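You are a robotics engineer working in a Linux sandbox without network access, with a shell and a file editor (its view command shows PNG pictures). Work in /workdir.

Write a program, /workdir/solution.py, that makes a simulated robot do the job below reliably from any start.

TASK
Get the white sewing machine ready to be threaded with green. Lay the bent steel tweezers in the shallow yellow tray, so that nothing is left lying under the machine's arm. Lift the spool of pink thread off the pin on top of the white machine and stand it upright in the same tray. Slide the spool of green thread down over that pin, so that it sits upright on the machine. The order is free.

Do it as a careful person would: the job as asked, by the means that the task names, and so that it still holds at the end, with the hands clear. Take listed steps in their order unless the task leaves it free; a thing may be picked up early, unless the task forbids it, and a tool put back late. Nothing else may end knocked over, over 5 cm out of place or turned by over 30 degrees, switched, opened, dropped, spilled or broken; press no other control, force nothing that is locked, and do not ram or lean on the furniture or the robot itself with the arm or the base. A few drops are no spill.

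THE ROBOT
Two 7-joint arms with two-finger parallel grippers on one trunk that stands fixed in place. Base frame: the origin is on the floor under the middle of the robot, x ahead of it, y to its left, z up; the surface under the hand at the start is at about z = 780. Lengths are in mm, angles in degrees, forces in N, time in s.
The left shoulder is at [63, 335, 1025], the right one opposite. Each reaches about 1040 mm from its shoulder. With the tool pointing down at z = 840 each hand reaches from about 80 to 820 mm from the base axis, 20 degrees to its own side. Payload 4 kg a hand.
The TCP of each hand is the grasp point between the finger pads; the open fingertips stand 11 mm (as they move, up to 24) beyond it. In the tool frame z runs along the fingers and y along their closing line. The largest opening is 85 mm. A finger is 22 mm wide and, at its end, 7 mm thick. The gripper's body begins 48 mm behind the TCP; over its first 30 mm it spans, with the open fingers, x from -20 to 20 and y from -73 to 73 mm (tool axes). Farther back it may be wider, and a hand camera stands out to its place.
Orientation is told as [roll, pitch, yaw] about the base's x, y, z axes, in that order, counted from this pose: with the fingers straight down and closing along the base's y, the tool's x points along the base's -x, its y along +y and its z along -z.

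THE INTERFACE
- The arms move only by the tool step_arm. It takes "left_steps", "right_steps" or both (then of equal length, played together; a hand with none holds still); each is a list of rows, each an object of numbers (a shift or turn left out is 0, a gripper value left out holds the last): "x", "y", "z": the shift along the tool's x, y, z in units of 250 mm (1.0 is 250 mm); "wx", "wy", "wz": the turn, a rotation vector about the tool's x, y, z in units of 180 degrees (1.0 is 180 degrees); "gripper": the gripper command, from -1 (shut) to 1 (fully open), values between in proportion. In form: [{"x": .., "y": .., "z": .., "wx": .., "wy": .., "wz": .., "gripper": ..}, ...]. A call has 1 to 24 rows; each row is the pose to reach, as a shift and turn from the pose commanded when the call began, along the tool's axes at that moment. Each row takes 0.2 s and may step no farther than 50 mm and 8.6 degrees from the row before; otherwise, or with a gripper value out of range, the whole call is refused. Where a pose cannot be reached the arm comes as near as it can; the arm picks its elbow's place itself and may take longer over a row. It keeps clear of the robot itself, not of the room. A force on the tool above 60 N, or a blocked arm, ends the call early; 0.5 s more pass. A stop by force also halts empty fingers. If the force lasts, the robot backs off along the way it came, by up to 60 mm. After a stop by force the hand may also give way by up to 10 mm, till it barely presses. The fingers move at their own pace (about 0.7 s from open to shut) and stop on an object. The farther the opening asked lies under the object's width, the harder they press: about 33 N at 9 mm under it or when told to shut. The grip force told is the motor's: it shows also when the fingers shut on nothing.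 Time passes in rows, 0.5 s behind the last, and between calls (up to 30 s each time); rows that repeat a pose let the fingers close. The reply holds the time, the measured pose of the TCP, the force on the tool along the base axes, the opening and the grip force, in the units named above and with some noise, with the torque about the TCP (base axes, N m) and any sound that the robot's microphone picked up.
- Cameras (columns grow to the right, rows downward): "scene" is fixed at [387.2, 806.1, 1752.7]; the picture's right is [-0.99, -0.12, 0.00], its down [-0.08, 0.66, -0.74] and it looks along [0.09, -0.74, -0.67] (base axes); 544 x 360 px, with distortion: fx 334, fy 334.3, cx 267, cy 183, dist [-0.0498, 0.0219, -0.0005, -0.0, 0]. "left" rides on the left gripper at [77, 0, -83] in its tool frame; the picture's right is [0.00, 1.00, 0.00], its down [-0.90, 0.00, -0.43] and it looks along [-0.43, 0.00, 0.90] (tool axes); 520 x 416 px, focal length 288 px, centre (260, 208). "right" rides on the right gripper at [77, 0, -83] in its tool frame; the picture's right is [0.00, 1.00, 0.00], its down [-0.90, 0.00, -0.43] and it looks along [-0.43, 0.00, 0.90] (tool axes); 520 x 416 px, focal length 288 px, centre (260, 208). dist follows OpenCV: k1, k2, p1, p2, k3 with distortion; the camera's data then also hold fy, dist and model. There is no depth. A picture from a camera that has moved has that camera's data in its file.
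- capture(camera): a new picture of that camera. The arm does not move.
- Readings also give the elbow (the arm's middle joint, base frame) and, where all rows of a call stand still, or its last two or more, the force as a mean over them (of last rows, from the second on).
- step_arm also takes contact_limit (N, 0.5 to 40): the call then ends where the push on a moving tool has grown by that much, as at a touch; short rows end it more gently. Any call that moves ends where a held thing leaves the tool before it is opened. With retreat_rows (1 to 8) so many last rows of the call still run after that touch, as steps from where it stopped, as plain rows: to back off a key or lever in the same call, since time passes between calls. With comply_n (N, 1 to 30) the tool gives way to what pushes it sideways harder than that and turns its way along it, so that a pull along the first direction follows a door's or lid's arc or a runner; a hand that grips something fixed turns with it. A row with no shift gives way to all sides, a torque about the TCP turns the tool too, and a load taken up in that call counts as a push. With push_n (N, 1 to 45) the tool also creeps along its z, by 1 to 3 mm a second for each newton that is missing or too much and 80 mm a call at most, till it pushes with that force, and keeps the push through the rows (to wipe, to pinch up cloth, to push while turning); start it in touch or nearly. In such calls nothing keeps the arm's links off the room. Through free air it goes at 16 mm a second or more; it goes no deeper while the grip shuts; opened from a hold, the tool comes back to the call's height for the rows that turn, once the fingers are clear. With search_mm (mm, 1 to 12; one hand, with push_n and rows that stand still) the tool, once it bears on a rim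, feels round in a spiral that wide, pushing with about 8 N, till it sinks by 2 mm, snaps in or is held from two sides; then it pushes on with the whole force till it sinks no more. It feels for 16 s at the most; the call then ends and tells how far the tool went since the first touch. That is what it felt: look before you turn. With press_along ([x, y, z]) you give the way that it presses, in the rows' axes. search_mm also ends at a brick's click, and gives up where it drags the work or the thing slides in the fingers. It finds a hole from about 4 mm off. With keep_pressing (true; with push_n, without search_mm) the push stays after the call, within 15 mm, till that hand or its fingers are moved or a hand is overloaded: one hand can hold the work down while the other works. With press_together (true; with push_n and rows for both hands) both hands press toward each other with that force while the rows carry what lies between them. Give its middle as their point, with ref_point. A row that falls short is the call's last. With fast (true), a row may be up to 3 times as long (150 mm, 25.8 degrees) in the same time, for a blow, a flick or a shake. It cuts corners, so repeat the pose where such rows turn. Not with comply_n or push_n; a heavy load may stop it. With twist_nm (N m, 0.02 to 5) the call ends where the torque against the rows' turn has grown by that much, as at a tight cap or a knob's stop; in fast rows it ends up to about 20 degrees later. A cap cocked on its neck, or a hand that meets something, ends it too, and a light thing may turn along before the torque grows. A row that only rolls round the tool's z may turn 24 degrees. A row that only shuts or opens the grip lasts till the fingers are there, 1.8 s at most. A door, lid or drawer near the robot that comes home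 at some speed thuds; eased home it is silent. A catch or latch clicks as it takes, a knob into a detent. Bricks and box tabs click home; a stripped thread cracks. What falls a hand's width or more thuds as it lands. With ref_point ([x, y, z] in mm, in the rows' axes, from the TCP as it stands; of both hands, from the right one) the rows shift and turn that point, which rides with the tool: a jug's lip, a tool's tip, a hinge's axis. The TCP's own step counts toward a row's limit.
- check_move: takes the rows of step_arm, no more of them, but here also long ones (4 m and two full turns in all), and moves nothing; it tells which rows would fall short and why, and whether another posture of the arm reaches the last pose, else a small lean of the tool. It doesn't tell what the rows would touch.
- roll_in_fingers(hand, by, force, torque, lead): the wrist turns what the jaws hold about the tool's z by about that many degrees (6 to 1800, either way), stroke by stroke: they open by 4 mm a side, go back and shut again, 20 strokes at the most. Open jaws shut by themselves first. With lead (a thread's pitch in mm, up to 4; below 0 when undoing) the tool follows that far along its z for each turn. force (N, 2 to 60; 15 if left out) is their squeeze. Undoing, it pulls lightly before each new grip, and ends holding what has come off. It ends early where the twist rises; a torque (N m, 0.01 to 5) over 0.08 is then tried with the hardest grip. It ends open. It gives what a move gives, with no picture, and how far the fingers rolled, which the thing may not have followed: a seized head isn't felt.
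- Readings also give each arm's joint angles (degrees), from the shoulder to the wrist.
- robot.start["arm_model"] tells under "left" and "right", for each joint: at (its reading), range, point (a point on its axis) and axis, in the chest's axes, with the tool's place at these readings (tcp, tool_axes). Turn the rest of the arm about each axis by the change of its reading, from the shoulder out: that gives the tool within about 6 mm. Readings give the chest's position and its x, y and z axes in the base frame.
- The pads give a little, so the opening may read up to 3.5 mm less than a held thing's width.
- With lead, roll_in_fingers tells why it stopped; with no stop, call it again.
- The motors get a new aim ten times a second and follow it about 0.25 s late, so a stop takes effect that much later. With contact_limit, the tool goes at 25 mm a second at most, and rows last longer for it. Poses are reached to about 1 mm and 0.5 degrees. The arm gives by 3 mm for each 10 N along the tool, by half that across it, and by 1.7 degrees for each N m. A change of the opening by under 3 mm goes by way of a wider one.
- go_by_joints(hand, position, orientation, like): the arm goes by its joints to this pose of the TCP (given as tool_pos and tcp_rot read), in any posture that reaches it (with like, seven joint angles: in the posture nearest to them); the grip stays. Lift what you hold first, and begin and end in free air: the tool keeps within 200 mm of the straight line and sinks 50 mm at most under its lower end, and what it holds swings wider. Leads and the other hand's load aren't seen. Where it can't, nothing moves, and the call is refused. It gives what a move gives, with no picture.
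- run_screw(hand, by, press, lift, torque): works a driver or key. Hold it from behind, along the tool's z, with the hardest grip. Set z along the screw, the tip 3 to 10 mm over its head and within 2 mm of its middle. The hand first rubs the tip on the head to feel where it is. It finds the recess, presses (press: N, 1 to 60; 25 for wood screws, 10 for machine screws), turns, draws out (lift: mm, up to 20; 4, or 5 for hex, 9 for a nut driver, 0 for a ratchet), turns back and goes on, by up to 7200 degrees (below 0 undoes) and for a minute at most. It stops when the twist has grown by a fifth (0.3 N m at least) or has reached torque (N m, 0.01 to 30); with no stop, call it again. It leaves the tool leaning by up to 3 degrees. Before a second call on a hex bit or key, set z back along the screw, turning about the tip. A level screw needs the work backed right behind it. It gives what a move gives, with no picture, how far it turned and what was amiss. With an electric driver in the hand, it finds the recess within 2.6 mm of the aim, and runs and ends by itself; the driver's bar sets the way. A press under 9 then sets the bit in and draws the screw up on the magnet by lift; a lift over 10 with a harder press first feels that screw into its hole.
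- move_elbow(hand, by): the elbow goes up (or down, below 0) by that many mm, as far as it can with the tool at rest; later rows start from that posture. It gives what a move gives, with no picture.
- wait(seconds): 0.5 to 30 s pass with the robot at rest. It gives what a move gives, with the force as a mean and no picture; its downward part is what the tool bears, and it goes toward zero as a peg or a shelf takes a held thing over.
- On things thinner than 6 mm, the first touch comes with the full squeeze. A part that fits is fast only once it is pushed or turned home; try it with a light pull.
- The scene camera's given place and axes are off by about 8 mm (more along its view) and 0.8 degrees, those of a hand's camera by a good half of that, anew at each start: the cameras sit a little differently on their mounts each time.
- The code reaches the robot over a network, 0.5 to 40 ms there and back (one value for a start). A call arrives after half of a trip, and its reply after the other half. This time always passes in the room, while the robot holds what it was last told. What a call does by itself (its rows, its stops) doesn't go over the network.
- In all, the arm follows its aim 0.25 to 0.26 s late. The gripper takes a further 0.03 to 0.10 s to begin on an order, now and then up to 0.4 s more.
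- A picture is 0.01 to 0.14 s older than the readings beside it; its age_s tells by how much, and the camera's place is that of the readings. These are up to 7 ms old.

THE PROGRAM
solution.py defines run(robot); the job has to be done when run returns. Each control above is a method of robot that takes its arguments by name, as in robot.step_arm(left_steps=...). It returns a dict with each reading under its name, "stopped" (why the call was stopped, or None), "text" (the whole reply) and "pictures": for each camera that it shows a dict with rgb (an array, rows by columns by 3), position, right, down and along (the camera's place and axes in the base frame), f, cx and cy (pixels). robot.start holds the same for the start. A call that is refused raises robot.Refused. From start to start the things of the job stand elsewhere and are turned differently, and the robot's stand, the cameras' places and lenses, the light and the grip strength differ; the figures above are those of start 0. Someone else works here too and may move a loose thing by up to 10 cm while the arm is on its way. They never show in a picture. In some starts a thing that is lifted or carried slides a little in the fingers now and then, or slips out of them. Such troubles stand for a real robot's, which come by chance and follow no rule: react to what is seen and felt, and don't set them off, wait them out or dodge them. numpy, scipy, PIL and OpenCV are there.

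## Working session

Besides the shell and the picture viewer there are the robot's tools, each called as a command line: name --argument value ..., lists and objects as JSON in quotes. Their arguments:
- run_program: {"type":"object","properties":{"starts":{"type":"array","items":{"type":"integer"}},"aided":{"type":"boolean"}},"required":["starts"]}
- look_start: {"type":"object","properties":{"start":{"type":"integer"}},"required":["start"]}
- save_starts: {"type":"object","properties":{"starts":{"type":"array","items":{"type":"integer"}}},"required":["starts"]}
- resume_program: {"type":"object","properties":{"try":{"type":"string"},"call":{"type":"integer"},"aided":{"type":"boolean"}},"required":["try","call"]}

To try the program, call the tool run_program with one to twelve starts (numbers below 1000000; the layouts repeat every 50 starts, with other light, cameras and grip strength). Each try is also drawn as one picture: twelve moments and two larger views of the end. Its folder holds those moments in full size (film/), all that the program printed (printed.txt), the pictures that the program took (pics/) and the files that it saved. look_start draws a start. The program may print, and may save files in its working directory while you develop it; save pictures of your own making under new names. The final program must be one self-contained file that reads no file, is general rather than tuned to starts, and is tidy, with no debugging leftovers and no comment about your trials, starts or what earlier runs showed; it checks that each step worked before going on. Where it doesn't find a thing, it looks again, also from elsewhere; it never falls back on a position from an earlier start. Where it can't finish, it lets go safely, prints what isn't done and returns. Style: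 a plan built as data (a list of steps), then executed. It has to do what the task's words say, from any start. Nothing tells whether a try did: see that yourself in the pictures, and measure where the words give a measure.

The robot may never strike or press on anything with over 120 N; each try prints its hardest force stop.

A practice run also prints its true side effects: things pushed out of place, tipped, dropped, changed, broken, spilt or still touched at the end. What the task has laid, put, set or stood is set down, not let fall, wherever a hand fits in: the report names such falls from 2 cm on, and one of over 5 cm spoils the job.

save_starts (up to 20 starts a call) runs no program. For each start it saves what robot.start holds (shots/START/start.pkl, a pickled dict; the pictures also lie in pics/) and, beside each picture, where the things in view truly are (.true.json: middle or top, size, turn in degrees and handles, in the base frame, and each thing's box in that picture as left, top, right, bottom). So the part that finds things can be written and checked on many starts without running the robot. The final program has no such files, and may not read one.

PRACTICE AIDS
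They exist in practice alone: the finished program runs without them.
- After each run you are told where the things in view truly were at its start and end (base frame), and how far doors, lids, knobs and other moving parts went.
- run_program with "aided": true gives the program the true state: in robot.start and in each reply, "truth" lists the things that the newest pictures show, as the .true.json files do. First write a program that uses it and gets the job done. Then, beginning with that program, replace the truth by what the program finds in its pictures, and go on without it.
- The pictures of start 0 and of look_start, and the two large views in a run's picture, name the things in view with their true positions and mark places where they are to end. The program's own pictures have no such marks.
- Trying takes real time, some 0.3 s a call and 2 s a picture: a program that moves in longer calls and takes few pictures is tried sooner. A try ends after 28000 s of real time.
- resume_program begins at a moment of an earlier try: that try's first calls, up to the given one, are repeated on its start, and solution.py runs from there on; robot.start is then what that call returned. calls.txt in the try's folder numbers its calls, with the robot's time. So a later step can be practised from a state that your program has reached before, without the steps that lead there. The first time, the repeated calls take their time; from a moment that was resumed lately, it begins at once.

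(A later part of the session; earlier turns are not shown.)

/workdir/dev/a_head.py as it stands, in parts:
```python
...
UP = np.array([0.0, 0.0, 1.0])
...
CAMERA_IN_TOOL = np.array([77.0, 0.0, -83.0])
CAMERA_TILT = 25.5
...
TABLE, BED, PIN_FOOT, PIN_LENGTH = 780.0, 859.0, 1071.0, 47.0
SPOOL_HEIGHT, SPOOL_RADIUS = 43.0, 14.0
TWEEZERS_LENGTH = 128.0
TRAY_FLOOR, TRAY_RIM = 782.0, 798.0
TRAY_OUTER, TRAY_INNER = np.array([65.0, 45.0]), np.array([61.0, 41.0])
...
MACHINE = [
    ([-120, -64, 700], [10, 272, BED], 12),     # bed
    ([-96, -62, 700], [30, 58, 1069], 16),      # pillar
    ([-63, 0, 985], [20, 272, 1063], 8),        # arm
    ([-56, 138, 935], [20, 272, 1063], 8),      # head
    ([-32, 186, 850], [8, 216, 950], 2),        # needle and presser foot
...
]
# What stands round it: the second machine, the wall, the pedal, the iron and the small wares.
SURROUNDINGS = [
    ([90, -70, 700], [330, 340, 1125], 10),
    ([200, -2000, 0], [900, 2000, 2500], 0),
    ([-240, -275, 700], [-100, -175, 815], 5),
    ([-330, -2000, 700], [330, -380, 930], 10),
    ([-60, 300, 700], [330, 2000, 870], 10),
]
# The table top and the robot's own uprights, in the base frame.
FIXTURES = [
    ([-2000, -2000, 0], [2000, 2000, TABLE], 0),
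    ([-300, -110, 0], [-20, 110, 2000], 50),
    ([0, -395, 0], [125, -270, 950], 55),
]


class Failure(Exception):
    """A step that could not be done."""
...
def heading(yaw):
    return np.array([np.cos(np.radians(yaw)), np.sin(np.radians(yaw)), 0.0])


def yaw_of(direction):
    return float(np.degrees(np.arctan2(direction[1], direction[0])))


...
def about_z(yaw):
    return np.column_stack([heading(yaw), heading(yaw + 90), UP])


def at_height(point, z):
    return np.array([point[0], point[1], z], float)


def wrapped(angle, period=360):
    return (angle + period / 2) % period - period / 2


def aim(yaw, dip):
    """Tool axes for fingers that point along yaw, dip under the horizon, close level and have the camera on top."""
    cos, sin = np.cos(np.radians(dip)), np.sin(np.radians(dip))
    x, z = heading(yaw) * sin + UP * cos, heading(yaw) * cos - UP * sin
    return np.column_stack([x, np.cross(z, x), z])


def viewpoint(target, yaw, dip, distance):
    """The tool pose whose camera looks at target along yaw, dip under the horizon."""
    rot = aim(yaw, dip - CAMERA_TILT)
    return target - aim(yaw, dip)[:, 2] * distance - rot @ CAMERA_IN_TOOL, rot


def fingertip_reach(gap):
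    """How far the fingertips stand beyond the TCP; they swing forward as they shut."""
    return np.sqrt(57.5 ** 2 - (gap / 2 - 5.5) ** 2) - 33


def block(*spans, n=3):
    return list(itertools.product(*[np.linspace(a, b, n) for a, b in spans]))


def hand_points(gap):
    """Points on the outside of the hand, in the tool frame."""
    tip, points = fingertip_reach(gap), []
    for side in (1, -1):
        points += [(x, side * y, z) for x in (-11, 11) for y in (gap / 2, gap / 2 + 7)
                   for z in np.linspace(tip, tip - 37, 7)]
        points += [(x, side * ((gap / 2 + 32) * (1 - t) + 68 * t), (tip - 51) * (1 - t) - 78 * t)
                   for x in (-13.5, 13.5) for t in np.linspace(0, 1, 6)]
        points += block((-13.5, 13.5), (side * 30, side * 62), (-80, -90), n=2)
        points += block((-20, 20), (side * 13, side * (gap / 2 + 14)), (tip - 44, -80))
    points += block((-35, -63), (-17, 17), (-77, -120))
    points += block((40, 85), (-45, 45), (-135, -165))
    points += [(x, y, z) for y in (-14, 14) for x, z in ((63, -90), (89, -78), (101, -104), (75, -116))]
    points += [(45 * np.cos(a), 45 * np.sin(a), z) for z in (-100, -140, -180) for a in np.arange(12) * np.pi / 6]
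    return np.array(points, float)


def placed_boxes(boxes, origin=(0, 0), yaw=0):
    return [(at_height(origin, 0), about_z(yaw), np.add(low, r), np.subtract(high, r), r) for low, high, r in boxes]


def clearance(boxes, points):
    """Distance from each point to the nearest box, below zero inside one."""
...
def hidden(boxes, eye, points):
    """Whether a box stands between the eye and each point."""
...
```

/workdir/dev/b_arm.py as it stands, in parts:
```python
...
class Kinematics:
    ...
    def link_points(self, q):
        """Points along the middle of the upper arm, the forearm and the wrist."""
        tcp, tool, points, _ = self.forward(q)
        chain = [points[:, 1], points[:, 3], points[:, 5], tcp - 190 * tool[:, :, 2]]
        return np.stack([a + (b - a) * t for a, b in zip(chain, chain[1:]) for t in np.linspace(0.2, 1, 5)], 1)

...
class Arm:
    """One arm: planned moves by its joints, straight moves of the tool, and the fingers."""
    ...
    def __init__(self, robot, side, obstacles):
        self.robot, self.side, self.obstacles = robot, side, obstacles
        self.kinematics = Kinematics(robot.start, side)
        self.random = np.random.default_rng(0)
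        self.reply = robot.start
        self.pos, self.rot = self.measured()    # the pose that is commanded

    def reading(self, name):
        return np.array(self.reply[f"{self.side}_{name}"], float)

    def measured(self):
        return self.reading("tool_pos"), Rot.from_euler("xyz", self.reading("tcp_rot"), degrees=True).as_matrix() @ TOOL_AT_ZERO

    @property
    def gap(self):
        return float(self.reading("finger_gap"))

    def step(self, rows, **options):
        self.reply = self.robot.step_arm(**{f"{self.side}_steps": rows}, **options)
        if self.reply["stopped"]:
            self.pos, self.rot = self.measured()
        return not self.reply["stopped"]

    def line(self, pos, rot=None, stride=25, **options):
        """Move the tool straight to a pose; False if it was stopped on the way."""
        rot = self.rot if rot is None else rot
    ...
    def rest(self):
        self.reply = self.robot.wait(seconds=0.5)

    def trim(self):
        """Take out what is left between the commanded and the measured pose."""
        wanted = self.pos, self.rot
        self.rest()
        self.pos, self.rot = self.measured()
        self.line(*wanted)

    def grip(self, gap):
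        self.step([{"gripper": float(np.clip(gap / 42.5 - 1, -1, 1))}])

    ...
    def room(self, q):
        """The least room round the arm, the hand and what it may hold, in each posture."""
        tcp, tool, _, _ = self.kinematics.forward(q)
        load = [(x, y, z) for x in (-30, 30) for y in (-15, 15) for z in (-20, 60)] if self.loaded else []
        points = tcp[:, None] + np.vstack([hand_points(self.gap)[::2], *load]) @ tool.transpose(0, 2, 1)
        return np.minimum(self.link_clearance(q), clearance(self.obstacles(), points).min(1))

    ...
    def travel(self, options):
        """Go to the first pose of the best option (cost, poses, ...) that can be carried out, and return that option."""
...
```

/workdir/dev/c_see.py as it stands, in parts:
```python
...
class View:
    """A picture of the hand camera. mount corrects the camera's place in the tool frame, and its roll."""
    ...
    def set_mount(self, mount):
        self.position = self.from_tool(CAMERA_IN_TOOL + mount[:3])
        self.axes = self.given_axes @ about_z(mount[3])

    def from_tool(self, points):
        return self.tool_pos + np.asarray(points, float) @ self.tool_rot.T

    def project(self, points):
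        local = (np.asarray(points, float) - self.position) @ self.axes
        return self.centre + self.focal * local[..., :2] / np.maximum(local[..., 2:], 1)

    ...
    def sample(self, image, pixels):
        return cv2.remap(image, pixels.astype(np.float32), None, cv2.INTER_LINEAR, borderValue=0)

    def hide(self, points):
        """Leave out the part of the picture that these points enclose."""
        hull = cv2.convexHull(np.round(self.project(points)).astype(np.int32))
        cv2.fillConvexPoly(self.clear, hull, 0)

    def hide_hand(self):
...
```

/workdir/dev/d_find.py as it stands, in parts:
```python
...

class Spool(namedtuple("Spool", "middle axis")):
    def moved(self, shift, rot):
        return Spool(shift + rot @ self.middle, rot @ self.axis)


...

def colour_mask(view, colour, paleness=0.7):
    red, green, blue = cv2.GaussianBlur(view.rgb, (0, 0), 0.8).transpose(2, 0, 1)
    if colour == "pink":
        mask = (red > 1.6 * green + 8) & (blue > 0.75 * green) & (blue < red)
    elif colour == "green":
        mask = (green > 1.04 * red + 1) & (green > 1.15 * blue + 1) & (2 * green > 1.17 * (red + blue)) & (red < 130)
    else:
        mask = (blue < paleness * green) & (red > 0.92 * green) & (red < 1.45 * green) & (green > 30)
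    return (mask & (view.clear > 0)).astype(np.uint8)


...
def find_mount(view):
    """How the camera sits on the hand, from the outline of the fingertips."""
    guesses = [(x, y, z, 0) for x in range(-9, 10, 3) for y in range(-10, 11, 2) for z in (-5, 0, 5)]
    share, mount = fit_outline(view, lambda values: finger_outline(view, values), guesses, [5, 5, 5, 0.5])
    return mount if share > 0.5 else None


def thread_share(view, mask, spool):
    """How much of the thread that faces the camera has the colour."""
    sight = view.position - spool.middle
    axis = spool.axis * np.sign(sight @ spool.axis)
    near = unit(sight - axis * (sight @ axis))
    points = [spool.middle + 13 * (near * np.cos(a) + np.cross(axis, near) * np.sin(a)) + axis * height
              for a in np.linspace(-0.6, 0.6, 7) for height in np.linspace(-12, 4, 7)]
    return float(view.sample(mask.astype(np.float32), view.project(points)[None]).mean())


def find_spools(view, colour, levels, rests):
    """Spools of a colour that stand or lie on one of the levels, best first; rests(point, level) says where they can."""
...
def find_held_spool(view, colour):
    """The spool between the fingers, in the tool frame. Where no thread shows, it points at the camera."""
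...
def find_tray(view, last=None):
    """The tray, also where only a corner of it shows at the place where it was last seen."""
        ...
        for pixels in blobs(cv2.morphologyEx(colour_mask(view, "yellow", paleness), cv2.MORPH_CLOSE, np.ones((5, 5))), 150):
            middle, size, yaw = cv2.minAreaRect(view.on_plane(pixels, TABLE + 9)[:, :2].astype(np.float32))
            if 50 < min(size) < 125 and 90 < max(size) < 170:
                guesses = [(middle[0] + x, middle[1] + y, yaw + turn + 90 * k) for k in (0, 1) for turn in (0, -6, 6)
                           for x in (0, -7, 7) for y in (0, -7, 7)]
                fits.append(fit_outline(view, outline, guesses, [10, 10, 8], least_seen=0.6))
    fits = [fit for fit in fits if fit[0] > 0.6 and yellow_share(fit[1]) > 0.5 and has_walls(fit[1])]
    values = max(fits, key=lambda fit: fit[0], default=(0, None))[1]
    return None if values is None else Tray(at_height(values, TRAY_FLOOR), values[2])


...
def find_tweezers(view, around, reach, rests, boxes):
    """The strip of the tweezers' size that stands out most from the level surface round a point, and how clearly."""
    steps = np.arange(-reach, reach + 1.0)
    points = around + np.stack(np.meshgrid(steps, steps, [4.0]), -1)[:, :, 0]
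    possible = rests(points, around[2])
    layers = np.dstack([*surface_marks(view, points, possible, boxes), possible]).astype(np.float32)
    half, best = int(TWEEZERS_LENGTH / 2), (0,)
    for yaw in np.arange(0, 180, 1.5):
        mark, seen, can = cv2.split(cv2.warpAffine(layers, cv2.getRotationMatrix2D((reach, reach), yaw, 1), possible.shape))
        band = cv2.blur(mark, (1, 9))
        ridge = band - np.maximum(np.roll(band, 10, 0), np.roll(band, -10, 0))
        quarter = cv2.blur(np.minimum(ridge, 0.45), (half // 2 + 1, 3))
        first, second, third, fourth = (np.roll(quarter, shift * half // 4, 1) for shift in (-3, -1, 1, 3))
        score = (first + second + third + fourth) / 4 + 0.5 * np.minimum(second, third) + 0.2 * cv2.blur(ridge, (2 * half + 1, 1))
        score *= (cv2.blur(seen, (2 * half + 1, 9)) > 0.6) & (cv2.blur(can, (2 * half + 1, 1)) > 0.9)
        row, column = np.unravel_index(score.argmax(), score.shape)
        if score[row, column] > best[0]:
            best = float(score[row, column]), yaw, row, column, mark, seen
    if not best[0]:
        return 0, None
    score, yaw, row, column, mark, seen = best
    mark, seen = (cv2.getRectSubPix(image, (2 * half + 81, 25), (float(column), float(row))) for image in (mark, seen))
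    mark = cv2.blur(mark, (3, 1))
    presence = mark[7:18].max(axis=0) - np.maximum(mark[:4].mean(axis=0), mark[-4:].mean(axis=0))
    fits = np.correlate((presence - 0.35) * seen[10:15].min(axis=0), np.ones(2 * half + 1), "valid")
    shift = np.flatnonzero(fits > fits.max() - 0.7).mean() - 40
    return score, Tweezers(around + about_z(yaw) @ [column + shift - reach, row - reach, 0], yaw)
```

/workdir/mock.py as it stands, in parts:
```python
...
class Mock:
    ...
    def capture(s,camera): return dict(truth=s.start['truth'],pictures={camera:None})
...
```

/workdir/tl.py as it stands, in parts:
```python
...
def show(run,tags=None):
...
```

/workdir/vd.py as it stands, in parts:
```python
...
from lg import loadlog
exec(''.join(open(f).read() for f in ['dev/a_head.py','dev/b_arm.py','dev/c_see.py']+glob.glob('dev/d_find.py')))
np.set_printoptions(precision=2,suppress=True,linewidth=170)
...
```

```bash
cd /workdir
python3 - <<'E'
s=open('dev/a_head.py').read()
s=s.replace('''# What stands round it''','''BOBBIN_MARK = np.array([-55.0, 204.5, 0.0])     # the red spot under the bobbin's cover
# What stands round it''')
s=s.replace('''# The table top and the robot's own uprights''','''# The part of the table where loose things are looked for.
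WORK_AREA = [([-530, -380, 0], [80, 600, 2000], 0)]
# The table top and the robot's own uprights''')
s=s.replace('''    ([0, -395, 0], [125, -270, 950], 55),
]
''','''    ([0, -395, 0], [125, -270, 950], 55),
]
UNEXPLORED = [([150, -2000, 0], [2000, 2000, 1130], 0)]
''')
s=s.replace('''    """The tool pose whose camera looks at target along yaw, dip under the horizon."""
    rot = aim(yaw, dip - CAMERA_TILT)
''','''    """The tool pose whose camera sees target along yaw, dip under the horizon, a little above the picture's middle."""
    rot = aim(yaw, dip - CAMERA_TILT + 7)
''')
s=s.replace('''    points += block((-35, -63), (-17, 17), (-77, -120))
''','''    points += block((-35, -63), (-17, 17), (-77, -120), n=2)
    points += [(-63, y, z) for y in np.linspace(-17, 17, 5) for z in (-77, -84, -91, -100)]
''')
s=s.replace('''def placed_boxes(boxes, origin=(0, 0), yaw=0):
    return [(at_height(origin, 0), about_z(yaw),''','''def placed_boxes(boxes, origin=(0, 0, 0), yaw=0):
    return [(np.array(origin, float), about_z(yaw),''')
s=s.replace('''def fingertip_reach''','''def apart(poses, others):
    """How unlike two lists of poses are; a degree counts as 3 mm."""
    return max(np.linalg.norm(pos - other) + 3 * np.degrees(Rot.from_matrix(rot.T @ turned).magnitude())
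               for (pos, rot), (other, turned) in zip(poses, others))


def fingertip_reach''')
open('dev/a_head.py','w').write(s)

s=open('dev/b_arm.py').read()
s=s.replace('''        load = [(x, y, z) for x in (-30, 30) for y in (-15, 15) for z in (-20, 60)] if self.loaded else []
        points = tcp[:, None] + np.vstack([hand_points(self.gap)[::2], *load]) @ tool.transpose(0, 2, 1)
''','''        points = tcp[:, None] + np.vstack([hand_points(self.gap)[::2], *self.load]) @ tool.transpose(0, 2, 1)
''')
s=s.replace('''    @property
    def loaded(self):
        return self.reading("gripper_force") > 3

''','')
s=s.replace('''    # the pose that is commanded
''','''    # the pose that is commanded
        self.load = []                          # points on what the hand holds, in the tool frame
''')
open('dev/b_arm.py','w').write(s)

s=open('dev/d_find.py').read()
i=s.index('class Spool'); j=s.index('def colour_mask')
s=s[:i]+'''class Thing(namedtuple("Thing", "middle axis")):
    """Where a thing is, and the way its long axis points."""

    @property
    def yaw(self):
        return yaw_of(self.axis)

    def moved(self, shift, rot):
        return type(self)(shift + rot @ self.middle, rot @ self.axis)

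    def relative_to(self, shift, rot):
        return self.moved(-rot.T @ shift, rot.T)

    def along(self, *distances):
        return self.middle + np.array(distances)[:, None] * self.axis

    def boxes(self):
        return placed_boxes(self.shape, self.middle, self.yaw)


class Spool(Thing):
    @property
    def upright(self):
        return self.axis[2] > 0.9

    @property
    def shape(self):
        half = np.roll([SPOOL_HEIGHT / 2, SPOOL_RADIUS, SPOOL_RADIUS], 2 * self.upright)
        return [(-half, half, 5)]

    def points(self):
        return np.vstack([self.along(-22, 0, 22) + side for side in block((-12, 12), (-14, 14), (-12, 12), n=2)])


class Tweezers(Thing):
    shape = [([-TWEEZERS_LENGTH / 2, -4, -4], [TWEEZERS_LENGTH / 2, 4, 7], 2)]

    def points(self):
        return self.along(*np.linspace(-TWEEZERS_LENGTH / 2, TWEEZERS_LENGTH / 2, 17))


class Tray(Thing):
    """Its middle is that of its floor."""
    shape = [([61, -45, -20], [65, 45, 16], 0), ([-65, -45, -20], [-61, 45, 16], 0),
             ([-65, 41, -20], [65, 45, 16], 0), ([-65, -45, -20], [65, -41, 16], 0)]

    def inside(self, points):
        """How far inside the walls each point lies."""
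        return (TRAY_INNER - np.abs((points - self.middle) @ about_z(self.yaw))[..., :2]).min(axis=-1)

    def diagonals(self):
        return [self.yaw + turn for turn in (33, -33, 147, -147)]


'''+s[j:]
s=s.replace("Tray(at_height(values, TRAY_FLOOR), values[2])","Tray(at_height(values, TRAY_FLOOR), heading(values[2]))")
s=s.replace("Tweezers(around + about_z(yaw) @ [column + shift - reach, row - reach, 0], yaw)","Tweezers(around + about_z(yaw) @ [column + shift - reach, row - reach, 4], heading(yaw))")
s=s.replace('''def thread_share''','''def find_facing(view, pin):
    """How the machine is turned, from where the bobbin's red spot lies round its pin."""
    yaws, sizes = np.arange(-45, 45, 0.3), np.arange(0.94, 1.06, 0.005)
    points = at_height(pin, BED) + np.array([[about_z(yaw) @ BOBBIN_MARK * size for yaw in yaws] for size in sizes])
    red, green, _ = cv2.GaussianBlur(view.rgb, (0, 0), 0.8).transpose(2, 0, 1)
    redness = view.sample(view.clear * (red - green) / (red + green + 40), view.project(points))
    spots = (cv2.GaussianBlur(redness, (0, 0), 1.5) - cv2.GaussianBlur(redness, (0, 0), 6)).max(axis=0)
    return float(yaws[spots.argmax()]) if spots.max() > 0.04 else None


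def thread_share''')
open('dev/d_find.py','w').write(s)
E
cat > dev/e_job.py <<'E'


# ---------------------------------------------------------------- what the robot knows

class Survey:
    """The right arm with its camera, and what it has seen so far."""
    OVERVIEW = np.array([385.0, -150.0, 1300.0])
    # Where to look on the table, from the pin.
    TABLE_SPOTS = [(-380, 100), (-380, 350), (-220, 250), (-220, 80), (-380, -120), (-200, 450), (-250, -200)]
    BED_SPOT = (-45, 150)

    def __init__(self, robot):
        self.robot = robot
        self.arm = Arm(robot, "right", self.obstacles)
        self.fixtures, self.machine = placed_boxes(FIXTURES), placed_boxes(UNEXPLORED)
        self.mounts = []
        self.pin, self.facing = None, 0.0
        self.things = {}                    # by name, where each loose thing was last seen
        self.held, self.hold = None, None   # the name of what is in the hand, and its place in the tool frame
        self.clarity = 0.0                  # how clearly the tweezers showed in the last look for them

    @property
    def fixed(self):
        return self.fixtures + self.machine

    def loose(self, without=None):
        return [box for name, thing in self.things.items() if name not in (without, self.held) for box in thing.boxes()]

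    def obstacles(self):
        return self.fixed + self.loose()

    def from_pin(self, x, y, z):
        return at_height(self.pin, z) + about_z(self.facing) @ [x, y, 0]

    def set_machine(self, pin):
        self.pin = at_height(pin, PIN_FOOT)
        self.machine = placed_boxes(MACHINE + SURROUNDINGS, at_height(pin, 0), self.facing)

    def rests(self, points, level):
        """Whether a thing can rest at these points on this level."""
        points = points * [1, 1, 0] + UP * level
        area = placed_boxes(WORK_AREA, at_height(self.pin, 0), self.facing)
        return ((clearance(area, points) < 0) & (clearance(self.fixed, points - 15 * UP) < -8)
                & (clearance(self.fixed, points + 8 * UP) > 0))

    def level_under(self, point):
        """The height of the surface on which a thing at this point lies, or would land."""
        if "tray" in self.things and self.things["tray"].inside(point) > 0:
            return TRAY_FLOOR
        return next((level for level in (PIN_FOOT, BED) if point[2] >= level and self.rests(point, level)), TABLE)

    def room(self, poses, gap, without=None):
        """The least room between the hand and the loose things along the poses; none if it comes near anything fixed."""
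        hand = hand_points(gap)
        sweeps = [np.linspace(start, end, int(np.linalg.norm(end - start) / 20) + 2)[:, None] + hand @ rot.T
                  for (start, _), (end, rot) in zip(poses[:1] + poses, poses)]
        points = np.concatenate(sweeps)
        room = clearance(self.loose(without), points).min()
        return room if room > 0 and clearance(self.fixed, points).min() > 2.5 else 0

    def take(self, name, hold):
        self.held, self.hold = name, hold
        self.arm.load = list(hold.points()) if name else []

    def check_hold(self):
        """Fail if the fingers have lost what they held, and note about where it fell."""
        if self.held and self.arm.gap < (0.7 if self.held == "tweezers" else 20):
            name, thing = self.held, self.hold.moved(*self.arm.measured())
            self.things[name] = thing._replace(middle=at_height(thing.middle, self.level_under(thing.middle) + 4))
            self.take(None, None)
            raise Failure(f"the fingers lost the {name}")

    def picture(self):
        """A new picture with the hand and its load left out. It also tells how a held spool sits."""
        self.arm.rest()
        self.check_hold()
        view = View(self.robot.capture(camera="right")["pictures"]["right"], self.arm.gap, np.zeros(4))
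        if len(self.mounts) < 3 and view.gap > 50:
            self.mounts += [mount for mount in [find_mount(view)] if mount is not None]
        view.set_mount(np.median(self.mounts or [np.zeros(4)], axis=0))
        if self.held in SPOOLS:
            self.take(self.held, find_held_spool(view, SPOOLS[self.held]) or self.hold)
        if self.held:
            view.hide(view.from_tool(np.vstack([self.hold.points() + [0, side, 0] for side in (-2, 2)])))
        view.hide_hand()
        return view

    def look(self, tweezers_near=None):
        """Note the tray and the spools in a new picture, and the tweezers if a point is given; the names of those seen."""
        view, seen = self.picture(), {}
        tray = find_tray(view, self.things.get("tray"))
        if tray and self.rests(tray.middle, TABLE):
            seen["tray"] = tray
        for name in SPOOLS.keys() - {self.held}:
            for spool in find_spools(view, SPOOLS[name], (TABLE, BED, PIN_FOOT), self.rests)[:1]:
                seen[name] = spool
        self.things.update(seen)
        if tweezers_near is not None:
            around = at_height(tweezers_near, self.level_under(tweezers_near))
            self.clarity, tweezers = find_tweezers(view, around, 150, self.rests, self.fixed + self.loose("tweezers"))
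            if self.clarity > 0.3:
                self.things["tweezers"] = seen["tweezers"] = tweezers
        return set(seen)

    def face(self, target, yaw, dip, distance):
        """Bring the camera to about this view of the target; False if there is no way."""
        options, obstacles, hand = [], self.obstacles(), np.vstack([hand_points(85), *self.arm.load])
        for turn, lean in itertools.product(range(-180, 180, 15), (0, -8, -16)):
            pos, rot = viewpoint(target, self.facing + yaw + turn, dip + lean, distance)
            blocked = hidden(self.machine, pos + rot @ CAMERA_IN_TOOL, target + 10 * UP)
            if not blocked and clearance(obstacles, pos + hand @ rot.T).min() > 20:
                options.append((abs(turn) * 0.3 + abs(lean), [(pos, rot)]))
        arrived = self.arm.travel(options) is not None
        self.check_hold()
        if arrived and not self.held and self.arm.gap < 80:
            self.arm.grip(85)
        return arrived

    def sees(self, name, target, turn, far=False):
        """Look at a place in the way that suits the thing and the surface there."""
        level = self.level_under(target)
        if level >= BED:
            view = turn / 6, 45, 240
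        else:
            view = (75 + turn, 88 - abs(turn) / 4, 260) if name == "tweezers" else (75 + turn, 52, 430 if far else 260)
        return self.face(target, *view) and name in self.look(target if name == "tweezers" else None)

    def locate(self, name):
        """Get a close, fresh look at a thing: where it was last, and failing that all over the machine and the table."""
        table = [self.from_pin(x, y, TABLE) for x, y in self.TABLE_SPOTS]
        bed, top = self.from_pin(*self.BED_SPOT, BED), self.from_pin(0, 0, PIN_FOOT + 10)
        tray = [self.things["tray"].middle] if "tray" in self.things else []
        places = {"tweezers": [bed] + tray + table, "tray": table}.get(name, table + [bed, top])
        for turn in (0, -50, 50):
            if name in self.things and self.sees(name, self.things[name].middle, turn):
                return self.things[name]
            for place in places:
                if self.sees(name, place, turn, far=True) and (place is bed or self.sees(name, self.things[name].middle, turn)):
                    return self.things[name]
        raise Failure(f"there is no sight of the {name}")

    def pin_spool(self, view):
        """The pink spool at the height of the machine's pin, within the arm's reach."""
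        spools = find_spools(view, "pink", [PIN_FOOT], lambda point, level: np.linalg.norm(point[:2]) < 1250)
        return next((spool for spool in spools if spool.upright), None)

    def find_machine(self):
        """Find the white machine by the pink spool on its pin: from afar first, then from close by."""
        for yaw, dip, side in ((0, 22, 0), (-20, 28, 0), (20, 28, 0), (10, 15, -150), (-10, 35, 100)):
            if self.arm.travel([(0, [(self.OVERVIEW + [0, side, 0], aim(yaw, dip))])]):
                spool = self.pin_spool(self.picture())
                if spool:
                    break
        else:
            raise Failure("there is no sight of a pink spool on a machine")
        self.set_machine(spool.middle)
        for yaw, dip in ((12, 43), (0, 36), (25, 38)):
            if self.face(self.from_pin(-45, 90, 1010), yaw, dip, 330):
                view = self.picture()
                spool = self.pin_spool(view)
                facing = spool and find_facing(view, spool.middle)
                if facing is not None:
                    self.facing, self.things["pink spool"] = facing, spool
                    self.set_machine(spool.middle)
                    return
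        raise Failure("the machine does not show clearly from close by")

    def on_pin(self, spool):
        return spool.upright and np.linalg.norm(spool.middle - self.pin - UP * SPOOL_HEIGHT / 2) < 8


# ---------------------------------------------------------------- what the robot does

class Job(Survey):
    """The actions and the checks that the plan is made of. An option is a cost and a list of tool poses."""
    LEFT_PARKING = np.array([300.0, 620.0, 1250.0])
    SPOOL_DIPS = (30, 26, 23)   # flatter reaches farther; under the last the hand would meet the table

    def __init__(self, robot):
        super().__init__(robot)
        self.left = Arm(robot, "left", lambda: placed_boxes(FIXTURES[:2]))
        self.pin_dip = self.SPOOL_DIPS[0]

    # ---- moves that all actions share

    def approach(self, plan, target=None):
        """Go to the first pose of plan()'s best option and look from there; plan anew while things are not as expected."""
        for attempt in range(4):
            chosen = self.arm.travel(plan())
            self.check_hold()
            if not chosen:
                raise Failure("there is no clear way to the " + (target or "place"))
            seen = self.look(self.things[target].middle if target == "tweezers" else None)
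            if target and target not in seen and attempt == 0:
                self.locate(target)
                continue
            option = min(plan(), key=lambda option: apart(option[1], chosen[1]), default=None)
            if option and apart(option[1], chosen[1]) < 20:
                return option
        raise Failure("things keep moving")

    def advance(self, *poses):
        """Go gently through the poses; where something is in the way, go back and fail."""
        passed = [(self.arm.pos, self.arm.rot)]
        for pose in poses:
            if not self.arm.line(*pose, contact_limit=8):
                self.withdraw(*passed[::-1])
                raise Failure("something is in the way")
            passed.append(pose)

    def withdraw(self, *poses):
        for pose in poses:
            self.arm.line(*pose, stride=15)
        self.check_hold()

    def above(self, height):
        return self.arm.pos + UP * height, self.arm.rot

    def lower(self, pos, rot=None, force=2):
        """Go down till the hand or its load touches, at most 8 mm past a pose; how high above that pose it ends."""
        self.arm.line(pos - 8 * UP, rot, stride=3, contact_limit=force)
        return self.arm.pos[2] - pos[2]

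    def shut_on(self, name, thing):
        self.arm.grip(0)
        self.take(name, thing.relative_to(*self.arm.measured()))

    def release(self, gap):
        """Open the fingers and note where the thing has been left."""
        self.things[self.held] = self.hold.moved(*self.arm.measured())
        self.take(None, None)
        self.arm.grip(gap)

    # ---- the tweezers

    def tweezers_grasps(self):
        """From above where there is room. Under the machine's arm from the front: shutting swings them into line."""
        tweezers, options = self.things["tweezers"], []
        level = self.level_under(tweezers.middle)
        ways = [(tweezers.yaw + turn, dip) for turn in (0, 180) for dip in (90, 60, 40, 25)]
        ways += [(self.facing + turn, 25) for turn in range(-40, 41, 5) if level == BED]
        for (yaw, dip), offset in itertools.product(ways, (0, 12, -12, 25, -25, 38, -38)):
            skew, rot = wrapped(tweezers.yaw - yaw, 180), aim(yaw, dip)
            gap, ahead = 26 + abs(skew) * 0.48, offset + 8 * (dip < 90)
            pinch = at_height(tweezers.middle, level) + heading(yaw + skew) * ahead
            touch = pinch - rot @ [-11 * (dip < 90), 0, fingertip_reach(gap)]
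            for distance in (110, 85, 60) if abs(skew) < 66 else ():
                poses = [(touch - rot[:, 2] * distance + 5 * UP, rot), (touch + 14 * UP, rot), (touch + 4 * UP, rot)]
                room = min(self.room(poses, gap, "tweezers"), self.room(poses[1:], 0, "tweezers"))
                if room < 3:
                    break
                cost = abs(skew) * 0.3 + (90 - dip) * 0.3 + abs(offset) * 0.7 + (110 - distance) * 0.6 - min(room, 15)
                options.append((cost, poses, gap, Tweezers(pinch - heading(yaw) * ahead + 4 * UP, heading(yaw))))
        return options

    def pick_tweezers(self):
        _, (standoff, hover, (work, _)), gap, in_line = self.approach(self.tweezers_grasps, "tweezers")
        self.arm.grip(gap)
        self.advance(hover)
        if self.lower(work - 4 * UP) > 6:
            self.withdraw(hover, standoff)
            raise Failure("the fingers did not get down beside the tweezers")
        self.arm.line(*self.above(1.2 - (fingertip_reach(11) - fingertip_reach(gap)) * self.arm.rot[2, 2]))
        self.shut_on("tweezers", in_line)
        self.withdraw(hover, standoff)

    def tweezers_placings(self, lines):
        """One end goes down first and slides into its corner, which leaves the most room for the other."""
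        level_dip, options = np.degrees(np.arctan2(*self.hold.axis[[0, 2]])), []
        lead = self.hold.along(TWEEZERS_LENGTH / 2)[0]
        spools = [box for name in SPOOLS if name in self.things for box in self.things[name].boxes()]
        for (middle, yaw), pitch in itertools.product(lines, (2, 5, 15, 25)):
            def pose(forward, height, pitch):
                rot = aim(yaw, level_dip + pitch)
                return middle + heading(yaw) * forward + UP * (4 + height) - rot @ lead, rot

            steep = max(pitch, 10)
            poses = [pose(59, 30, steep), pose(59, 6, steep), pose(68, 6, steep), pose(68, 0, pitch)]
            poses.insert(0, (poses[0][0] - poses[0][1][:, 2] * 115, poses[0][1]))
            room = min(self.room(poses[:-1] + [pose(68, 3, pitch)], 18),
                       clearance(spools, Tweezers(middle + 8 * UP, heading(yaw)).points()).min() - 2)
            if room > 2:
                options.append((pitch * 2 - min(room, 25), poses))
        return options

    def lay_tweezers(self, lines, target):
        _, (_, hover, entry, corner, laid) = self.approach(lambda: self.tweezers_placings(lines()), target)
        self.advance(hover)
        if self.arm.line(*entry, stride=4, contact_limit=6):
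            self.arm.line(*corner, stride=4, contact_limit=6)
        if self.lower(*laid, force=1.5) > 8:
            self.lower(*laid, force=8)
        self.release(18)
        self.withdraw(self.above(60))

    # ---- the spools

    def spool_grasps(self, name):
        """Each grasp leaves the spool so in the fingers that it is upright when they point a little downward."""
        spool, options = self.things[name], []
        on_pin = self.on_pin(spool)
        dips = self.SPOOL_DIPS if name == "pink spool" else (self.pin_dip, self.pin_dip + 3)
        for dip in dips:
            if spool.upright:
                rots = [aim(self.facing + yaw, dip) for yaw in (range(-40, 50, 10) if on_pin else range(-180, 180, 10))]
                grips = [(spool.middle + 7.5 * UP - rot[:, 2] * 6, rot) for rot in rots]
            else:
                rots = [aim(spool.yaw + turn, dip + 90) for turn in (0, 180)]
                tip = [11, 0, fingertip_reach(28)]
                grips = [(spool.middle - 11 * UP - rot @ tip + rot[:, 0] * [1, 1, 0] * 2, rot) for rot in rots]
            for pos, rot in grips:
                back = -rot[:, 2] * (80 if spool.upright else 100) + 25 * UP
                poses = [(pos + back, rot), (pos, rot), (pos + 60 * UP, rot)]
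                room = self.room(poses, 46, name)
                if room > 2:
                    options.append((abs(dip - dips[0]) * 3 - min(room, 30), poses, dip))
        return options

    def pick_spool(self, name):
        _, (standoff, work, lifted), dip = self.approach(lambda: self.spool_grasps(name), name)
        spool = self.things[name]
        on_pin = self.on_pin(spool)
        if on_pin and name == "pink spool":
            self.set_machine(spool.middle)
            self.pin_dip = dip
        self.arm.grip(46)
        self.advance(work)
        self.shut_on(name, spool._replace(axis=spool.axis * np.sign(spool.axis @ self.arm.rot[:, 0])))
        if self.arm.gap < 20 or not self.arm.line(*lifted, stride=6, contact_limit=15):
            self.lower(work[0], force=4)
            self.release(46)
            self.withdraw(standoff)
            raise Failure(f"the {name} did not come along")
        if on_pin:
            self.leave_pin()

    def leave_pin(self):
        """Lift the held spool clear of the pin, however it has slid in the fingers, and draw back."""
        self.picture()
        missing = PIN_FOOT + PIN_LENGTH + 12 - self.held_ends()[0][2]
        self.withdraw(self.above(max(missing, 0)))
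        self.withdraw((self.arm.pos - heading(yaw_of(self.arm.rot[:, 2])) * 60, self.arm.rot))

    def held_ends(self):
        """The foot and the top of the held spool."""
        return self.hold.moved(*self.arm.measured()).along(-SPOOL_HEIGHT / 2, SPOOL_HEIGHT / 2)

    def spool_pose(self, foot, yaw, lean):
        """The tool pose in which the held spool stands on a spot, upright but for the lean."""
        rot = aim(yaw, np.degrees(np.arctan2(-self.hold.axis[2], self.hold.axis[0])) + lean)
        return foot - rot @ self.hold.along(-SPOOL_HEIGHT / 2)[0], rot

    def spool_placings(self, spots):
        options = []
        for (cost, spot), yaw in itertools.product(spots, range(-180, 180, 15)):
            for lean in (0, 4, 8, 13, 18):
                pos, rot = self.spool_pose(spot, yaw, lean)
                poses = [(pos - rot[:, 2] * 115 + 30 * UP, rot), (pos + 35 * UP, rot), (pos, rot)]
                room = self.room(poses[2:], 38) and self.room(poses, 38)
                if room > 3:
                    options.append((cost + lean * 1.5 - min(room, 15), poses))
                    break
        return options

    def stand_spool(self, spots, target):
        _, (_, hover, (standing, _)) = self.approach(lambda: self.spool_placings(spots()), target)
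        self.advance(hover)
        self.lower(standing)
        self.release(38)
        self.withdraw(self.above(70))

    def pin_placings(self):
        options = []
        for yaw, lean in itertools.product(range(-40, 50, 10), (0, -1.5, -3)):
            pos, rot = self.spool_pose(self.pin, self.facing + yaw, lean)
            over = pos + UP * (PIN_LENGTH + 9)
            poses = [(over - heading(self.facing + yaw) * 60, rot), (over, rot), (pos, rot)]
            if self.room(poses, 46):
                options.append((abs(lean) * 8, poses))
        return options

    def seated(self):
        self.picture()
        return self.held_ends()[1][2] < PIN_FOOT + SPOOL_HEIGHT + 7

    def slide_onto_pin(self):
        """Lower the held spool over the pin, feeling for it if need be; the fingers open only once it is down."""
        for _ in range(3):
            _, (_, over, (down, _)) = self.approach(self.pin_placings)
            self.advance(over)
            self.arm.trim()
            self.lower(down, force=3)
            downward = (-self.arm.rot[2]).tolist()
            seated = self.seated()
            for rows, feel in ((2, dict(push_n=6, search_mm=6)), (12, dict(push_n=16, comply_n=4))):
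                if not seated:
                    self.arm.step([{}] * rows, press_along=downward, **feel)
                    self.arm.pos, self.arm.rot = self.arm.measured()
                    seated = self.seated()
            if seated:
                self.release(46)
                self.withdraw((self.arm.pos - self.arm.rot[:, 2] * 80 + 20 * UP, self.arm.rot))
                return
            self.withdraw((at_height(self.arm.pos, over[0][2]), self.arm.rot))
            self.leave_pin()
        raise Failure("the spool does not go over the pin")

    # ---- where things can be put

    def tray_lines(self):
        tray = self.things["tray"]
        return [(tray.middle, yaw) for yaw in tray.diagonals()]

    def tray_spots(self):
        """On either side of the tweezers the spots with the most room for a spool."""
        tray = self.things["tray"]
        tweezers = self.things.get("tweezers")
        if not tweezers or tray.inside(tweezers.middle) < 0:
            tweezers = Tweezers(tray.middle, heading(tray.diagonals()[0]))
        spots = tray.middle + np.array([(x, y, 0) for x in range(-44, 45, 4) for y in range(-24, 25, 4)]) @ about_z(tray.yaw).T
        beside = (spots - tweezers.middle) @ np.cross(UP, tweezers.axis)
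        rooms = [np.minimum(tray.inside(spots), beside * side - 5) - SPOOL_RADIUS for side in (1, -1)]
        return [(-2 * room[k], spots[k]) for room in rooms for k in np.argsort(-room)[:3] if room[k] > 2]

    def table_spots(self):
        """The spots on the open table that are farthest from everything."""
        spots = np.array([self.from_pin(x, y, TABLE) for x in (-400, -340, -280) for y in range(-60, 241, 60)])
        room = clearance(self.machine + self.loose(), spots + 10 * UP)
        return [(-0.1 * room[k], spots[k]) for k in np.argsort(-room)[:3]]

    def free_hand(self):
        """Set what the hand still holds down on the open table."""
        try:
            if self.held == "tweezers":
                self.lay_tweezers(lambda: [(spot, yaw) for _, spot in self.table_spots() for yaw in range(0, 360, 45)], None)
            elif self.held:
                self.stand_spool(self.table_spots, None)
        except Failure:
            if self.held:
                self.lower(at_height(self.arm.pos, TABLE), force=3)
                self.release(self.arm.gap + 14)
                self.withdraw(self.above(60))

    # ---- the steps of the plan, and their checks

    def park_left(self):
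        if not self.left.travel([(0, [(self.LEFT_PARKING, aim(-10, 60))])]):
            raise Failure("the left arm finds no way")
        links = self.left.kinematics.link_points(self.left.reading("joint angles"))[0, 2::3]
        self.fixtures += placed_boxes([(point - 70, point + 70, 70) for point in [*links, self.LEFT_PARKING]])

    def left_is_parked(self):
        return np.linalg.norm(self.left.pos - self.LEFT_PARKING) < 20

    def find_things(self):
        if "pink spool" not in self.things:
            self.find_machine()
        for name in ("tray", "green spool"):
            if name not in self.things:
                self.locate(name)

    def things_are_found(self):
        return {"pink spool", "tray", "green spool"} <= self.things.keys()

    def lay_tweezers_in_tray(self):
        self.lay_tweezers(self.tray_lines, "tray")

    def tweezers_lie_in_tray(self):
        tweezers = self.locate("tweezers")
        return self.things["tray"].inside(tweezers.points()).min() > -4

    def stand_spool_in_tray(self):
        self.stand_spool(self.tray_spots, "tray")

    def pink_stands_in_tray(self):
        spool = self.locate("pink spool")
        return spool.upright and self.things["tray"].inside(spool.middle) > 8

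    def pick_green(self):
        if self.on_pin(self.things["pink spool"]):
            raise Failure("the pink spool is still on the pin")
        self.pick_spool("green spool")

    def green_sits_on_pin(self):
        return self.on_pin(self.locate("green spool"))

    def clear_hands(self):
        self.arm.travel([(abs(side), [(self.OVERVIEW + [0, side, 0], aim(0, 22))]) for side in (0, 100, -100)])


# ---------------------------------------------------------------- the plan

Step = namedtuple("Step", "goal actions is_done")

PREPARATION = [
    Step("stand the left arm aside", [Job.park_left], Job.left_is_parked),
    Step("find the machine, the tray and the spools", [Job.find_things], Job.things_are_found),
]
PLAN = [
    Step("lay the tweezers in the tray", [Job.pick_tweezers, Job.lay_tweezers_in_tray], Job.tweezers_lie_in_tray),
    Step("stand the pink spool in the tray", [lambda job: job.pick_spool("pink spool"), Job.stand_spool_in_tray],
         Job.pink_stands_in_tray),
    Step("slide the green spool over the pin", [Job.pick_green, Job.slide_onto_pin], Job.green_sits_on_pin),
]
ATTEMPTS, ROUNDS = 5, 3


def carry_out(job, step):
    """Act till the step's check holds. Whether it holds at last, and whether anything had to be done for it."""
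    for attempt in range(ATTEMPTS + 1):
        try:
            if step.is_done(job):
                return True, attempt > 0
        except Failure as failure:
            print(f"Cannot {step.goal}: {failure}.")
            break
        try:
            for action in step.actions if attempt < ATTEMPTS else []:
                action(job)
        except (Failure, job.robot.Refused) as failure:
            print(f"Trying to {step.goal}: {failure}.")
            job.free_hand()
    return False, True


def run(robot):
    job, undone = Job(robot), PLAN
    if all(carry_out(job, step)[0] for step in PREPARATION):
        # A later step may upset an earlier one, so the plan is gone through till nothing is left to do.
        for _ in range(ROUNDS):
            results = [carry_out(job, step) for step in PLAN]
            undone = [step for step, (done, _) in zip(PLAN, results) if not done]
            if not any(acted for _, acted in results):
                break
    job.clear_hands()
    print("Not done: " + "; ".join(step.goal for step in undone) + "." if undone else "The job is done.")
E
python3 - <<'E'
s=open('/workdir/dev/a_head.py').read()
s=s.replace("SPOOL_HEIGHT, SPOOL_RADIUS = 43.0, 14.0\n","SPOOL_HEIGHT, SPOOL_RADIUS = 43.0, 14.0\nSPOOLS = {\"pink spool\": \"pink\", \"green spool\": \"green\"}\n")
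open('/workdir/dev/a_head.py','w').write(s)
E
cat > dev/x_log.py <<'E'


# ---- dev logging
import pickle,time,os,traceback
np.set_printoptions(precision=1,suppress=True,linewidth=200)
LOG=[]; NOTE=[]
def note(*a):
    NOTE.append(' '.join(str(x) for x in a)); open('trace.txt','a').write(NOTE[-1]+'\n')
def _wrap(cls,name,show=lambda r:''):
    f=getattr(cls,name)
    def g(self,*a,**k):
        t=time.process_time(); arm=self if isinstance(self,Arm) else self.arm
        args=[x if isinstance(x,(str,int)) else np.round(x) for x in a if isinstance(x,(str,int,float,np.ndarray))][:4]
        try: r=f(self,*a,**k)
        except Failure as e: note('%6.1f'%arm.reply['clock'],name,*args,'FAIL',e); raise
        note('%6.1f'%arm.reply['clock'],name,*args,'->',show(r),'cpu %.1f'%(time.process_time()-t)); return r
    setattr(cls,name,g)
def _pose(p): return '%s yaw %d dip %d'%(np.round(p[0]),yaw_of(np.cross(p[1][:,1],UP)),np.degrees(np.arctan2(-p[1][2,2],p[1][2,0])))
_wrap(Arm,'travel',lambda r:r and 'cost %.0f '%r[0]+_pose(r[1][0]))
_wrap(Job,'approach',lambda r:_pose(r[1][-1])); _wrap(Job,'lower',lambda r:'%.1f'%r); _wrap(Job,'seated',str); _wrap(Job,'release')
_wrap(Survey,'locate',lambda r:'%s %s'%r)
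_step=Arm.step
def step(self,rows,**k):
    r=_step(self,rows,**k)
    if not r or 'push_n' in k: note('   stop',str(self.reply['stopped'])[:90],self.reading('tool_pos'),self.reading('ft_force'),'gap',self.gap)
    return r
Arm.step=step
_shut=Job.shut_on
def shut_on(self,*a): _shut(self,*a); note('   shut',a[0],'gap',self.arm.gap,self.hold.middle,np.round(self.hold.axis*100))
Job.shut_on=shut_on
class Tap:
    def __init__(s,robot): s.r=robot; s.last=None; s.n=0
    def __getattr__(s,k):
        v=getattr(s.r,k)
        if k in('step_arm','go_by_joints','wait','capture'):
            def g(**a):
                s.n+=1; r=v(**a)
                if k=='capture': s.last=r
                if k=='go_by_joints' and r['stopped']: note('   STOP joints',r['stopped'])
                return r
            return g
        return v
TRUE={'tray':'empty parts tray','tweezers':'bent tweezers','pink spool':'thread spool','green spool':'thread spool'}
def _err(job,name,th):
    T=[o for o in job.robot.last.get('truth',[]) if o['name']==TRUE[name]]
    if not T: return '%s%s/%d'%(name[:2],np.round(th.middle),th.yaw)+('' if name not in SPOOLS or th.upright else 'LY')
    o=min(T,key=lambda o:np.linalg.norm(th.middle-(o.get('centre') or o['top']))); d=th.middle-(o.get('centre') or o['top'])
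    a='%d/%d'%(np.degrees(np.arccos(min(1,th.axis[2]))),o['tilt']) if name in SPOOLS else '%d'%wrapped(th.yaw-o['yaw'],180)
    return '%s err%s %s'%(name[:2],np.round(d),a)
_picture=Survey.picture
def picture(self):
    v=_picture(self); r=self.robot.last
    LOG.append(dict(tag='%d'%len(LOG),pic=r['pictures']['right'],truth=r.get('truth',[]),pose=self.arm.measured(),gap=self.arm.gap,mount=np.median(self.mounts or [np.zeros(4)],axis=0),pin=self.pin,facing=self.facing,held=self.held,things={k:tuple(t) for k,t in self.things.items()}))
    note('   pic',len(LOG)-1,'call',self.robot.n,'gap %.1f'%v.gap,'hold %s %s'%(self.hold.middle,_err(self,self.held,self.hold.moved(*self.arm.measured()))) if self.held else '')
    return v
Survey.picture=picture
_look=Survey.look
def look(self,near=None):
    t=time.process_time(); s=_look(self,near); LOG[-1]['near']=near
    note('   saw',' | '.join(_err(self,n,self.things[n]) for n in sorted(s)),'' if near is None else 'clarity %.2f'%self.clarity,'cpu %.1f'%(time.process_time()-t)); return s
Survey.look=look
_run=run
def run(robot):
    try: _run(Tap(robot))
    except Exception: traceback.print_exc(); note(traceback.format_exc())
    pickle.dump(LOG,open('log.pkl','wb'))
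E
cat > mk.sh <<'E'
#!/bin/bash
cd /workdir; cat dev/a_head.py dev/b_arm.py dev/c_see.py dev/d_find.py dev/e_job.py "$@" > solution.py; python3 -c "import solution"
E
chmod +x mk.sh; ./mk.sh dev/x_log.py; python3 -m pyflakes solution.py 2>&1 | head; grep -n "Outline\|^# ----" solution.py | head -20
```

```text
python3.13: No module named pyflakes
64:# ---------------------------------------------------------------- geometry
162:# ---------------------------------------------------------------- the arm
360:# ---------------------------------------------------------------- pictures
362:Outline = namedtuple("Outline", "pixels normals tinted shown")
426:        return Outline(pixels, normals * np.where(toward < 0, -1, 1), tinted, shown)
528:# ---------------------------------------------------------------- finding things
747:# ---------------------------------------------------------------- what the robot knows
916:# ---------------------------------------------------------------- what the robot does
1235:# ---------------------------------------------------------------- the plan
1283:# ---- dev logging
```

```bash
cd /workdir && cat > tm.py <<'E'
"""planner test on the kinematics-only mock; things are taken from the truth"""
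import sys,time,os,numpy as np
os.environ['OMP_NUM_THREADS']='1'
from mock import Mock
src=''.join(open('dev/'+f).read() for f in('a_head.py','b_arm.py','c_see.py','d_find.py','e_job.py')); exec(src)
np.set_printoptions(precision=1,suppress=True,linewidth=200)
V=os.environ.get('V')
def picture(s): return None
def look(s,near=None): return {'tray','pink spool','green spool','tweezers'}
def find_machine(s):
    T=s.robot.start['truth']; pin=np.array([o['top'] for o in T if 'pin' in o['name']][0]); s.arm.travel([(0,[(s.OVERVIEW,aim(0,22))])]); s.set_machine(pin)
    assert s.face(s.from_pin(-45,90,1010),12,43,330)
    g=[o['centre'] for o in T if o['name']=='thread spool' and o['centre'][2]<900][0]
    s.things={'pink spool':Spool(pin+UP*21.5,UP),'green spool':Spool(np.array(g),UP),'tray':Tray(s.from_pin(-332,385,782),heading(90)),'tweezers':Tweezers(s.from_pin(-34,130,863),heading(62))}
    MOD(s)
def MOD(s): pass
def lower(s,pos,rot=None,force=2): s.arm.line(pos,rot); return 0
_shut=Job.shut_on
def shut_on(s,name,t): _shut(s,name,t); s.robot.gap['right']=1.5 if name=='tweezers' else 27.; s.arm.rest()
_app=Job.approach
def approach(s,plan,target=None):
    t=time.time(); r=_app(s,plan,target); R=r[1][-1][1]
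    print(' %s y%d d%d c%d'%((target or '-')[:4],yaw_of(np.cross(R[:,1],UP)),np.degrees(np.arctan2(-R[2,2],R[2,0])),r[0])+(' %.0fs'%(time.time()-t) if V else ''),end=';'); return r
Survey.picture=picture; Survey.look=look; Survey.find_machine=find_machine; Job.lower=lower; Job.shut_on=shut_on; Job.approach=approach
if __name__=='__main__':
  for n in map(int,sys.argv[1:]):
    m=Mock(n,Kinematics); t=time.time(); print(n,end=''); run(m); print('   sim',round(m.t),'cpu',round(time.time()-t,1),m.bad[:2])
E
V=1 python3 tm.py 3 13 26
```

```text
3Traceback (most recent call last):
  File "/workdir/tm.py", line 27, in <module>
    m=Mock(n,Kinematics); t=time.time(); print(n,end=''); run(m); print('   sim',round(m.t),'cpu',round(time.time()-t,1),m.bad[:2])
                                                          ~~~^^^
  File "<string>", line 1272, in run
  File "<string>", line 1272, in <genexpr>
  File "<string>", line 1263, in carry_out
  File "<string>", line 1201, in find_things
  File "/workdir/tm.py", line 12, in find_machine
    assert s.face(s.from_pin(-45,90,1010),12,43,330)
           ~~~~~~^^^^^^^^^^^^^^^^^^^^^^^^^^^^^^^^^^^
AssertionError
```

```bash
cd /workdir && sed -i 's/from_pin(-45, 90, 1010), yaw, dip, 330/from_pin(-95, 85, 1050), yaw, dip, 270/' dev/e_job.py && sed -i 's/from_pin(-45,90,1010),12,43,330/from_pin(-95,85,1050),12,43,270/' tm.py && V=1 python3 tm.py 3 13 26
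```

```text
3 twee y-170 d25 c20 5s; tray y-123 d40 c11 1s; pink y180 d29 c-30 2s; tray y-165 d48 c1 10s; gree y-100 d29 c-30 3s; - y-150 d29 c0 6s;The job is done.
   sim 126 cpu 39.9 []
13 twee y-170 d25 c20 6s; tray y-123 d29 c0 2s; pink y-170 d23 c-9 2s; tray y-150 d26 c-18 14s; gree y-120 d23 c-30 4s; - y-170 d22 c0 4s;The job is done.
   sim 123 cpu 46.8 []
26 twee y-170 d25 c50 8s; tray y-57 d40 c11 8s; pink y140 d29 c-30 4s; tray y165 d48 c1 16s; gree y-50 d29 c-30 4s; - y-140 d29 c0 6s;The job is done.
   sim 149 cpu 66.0 []
```

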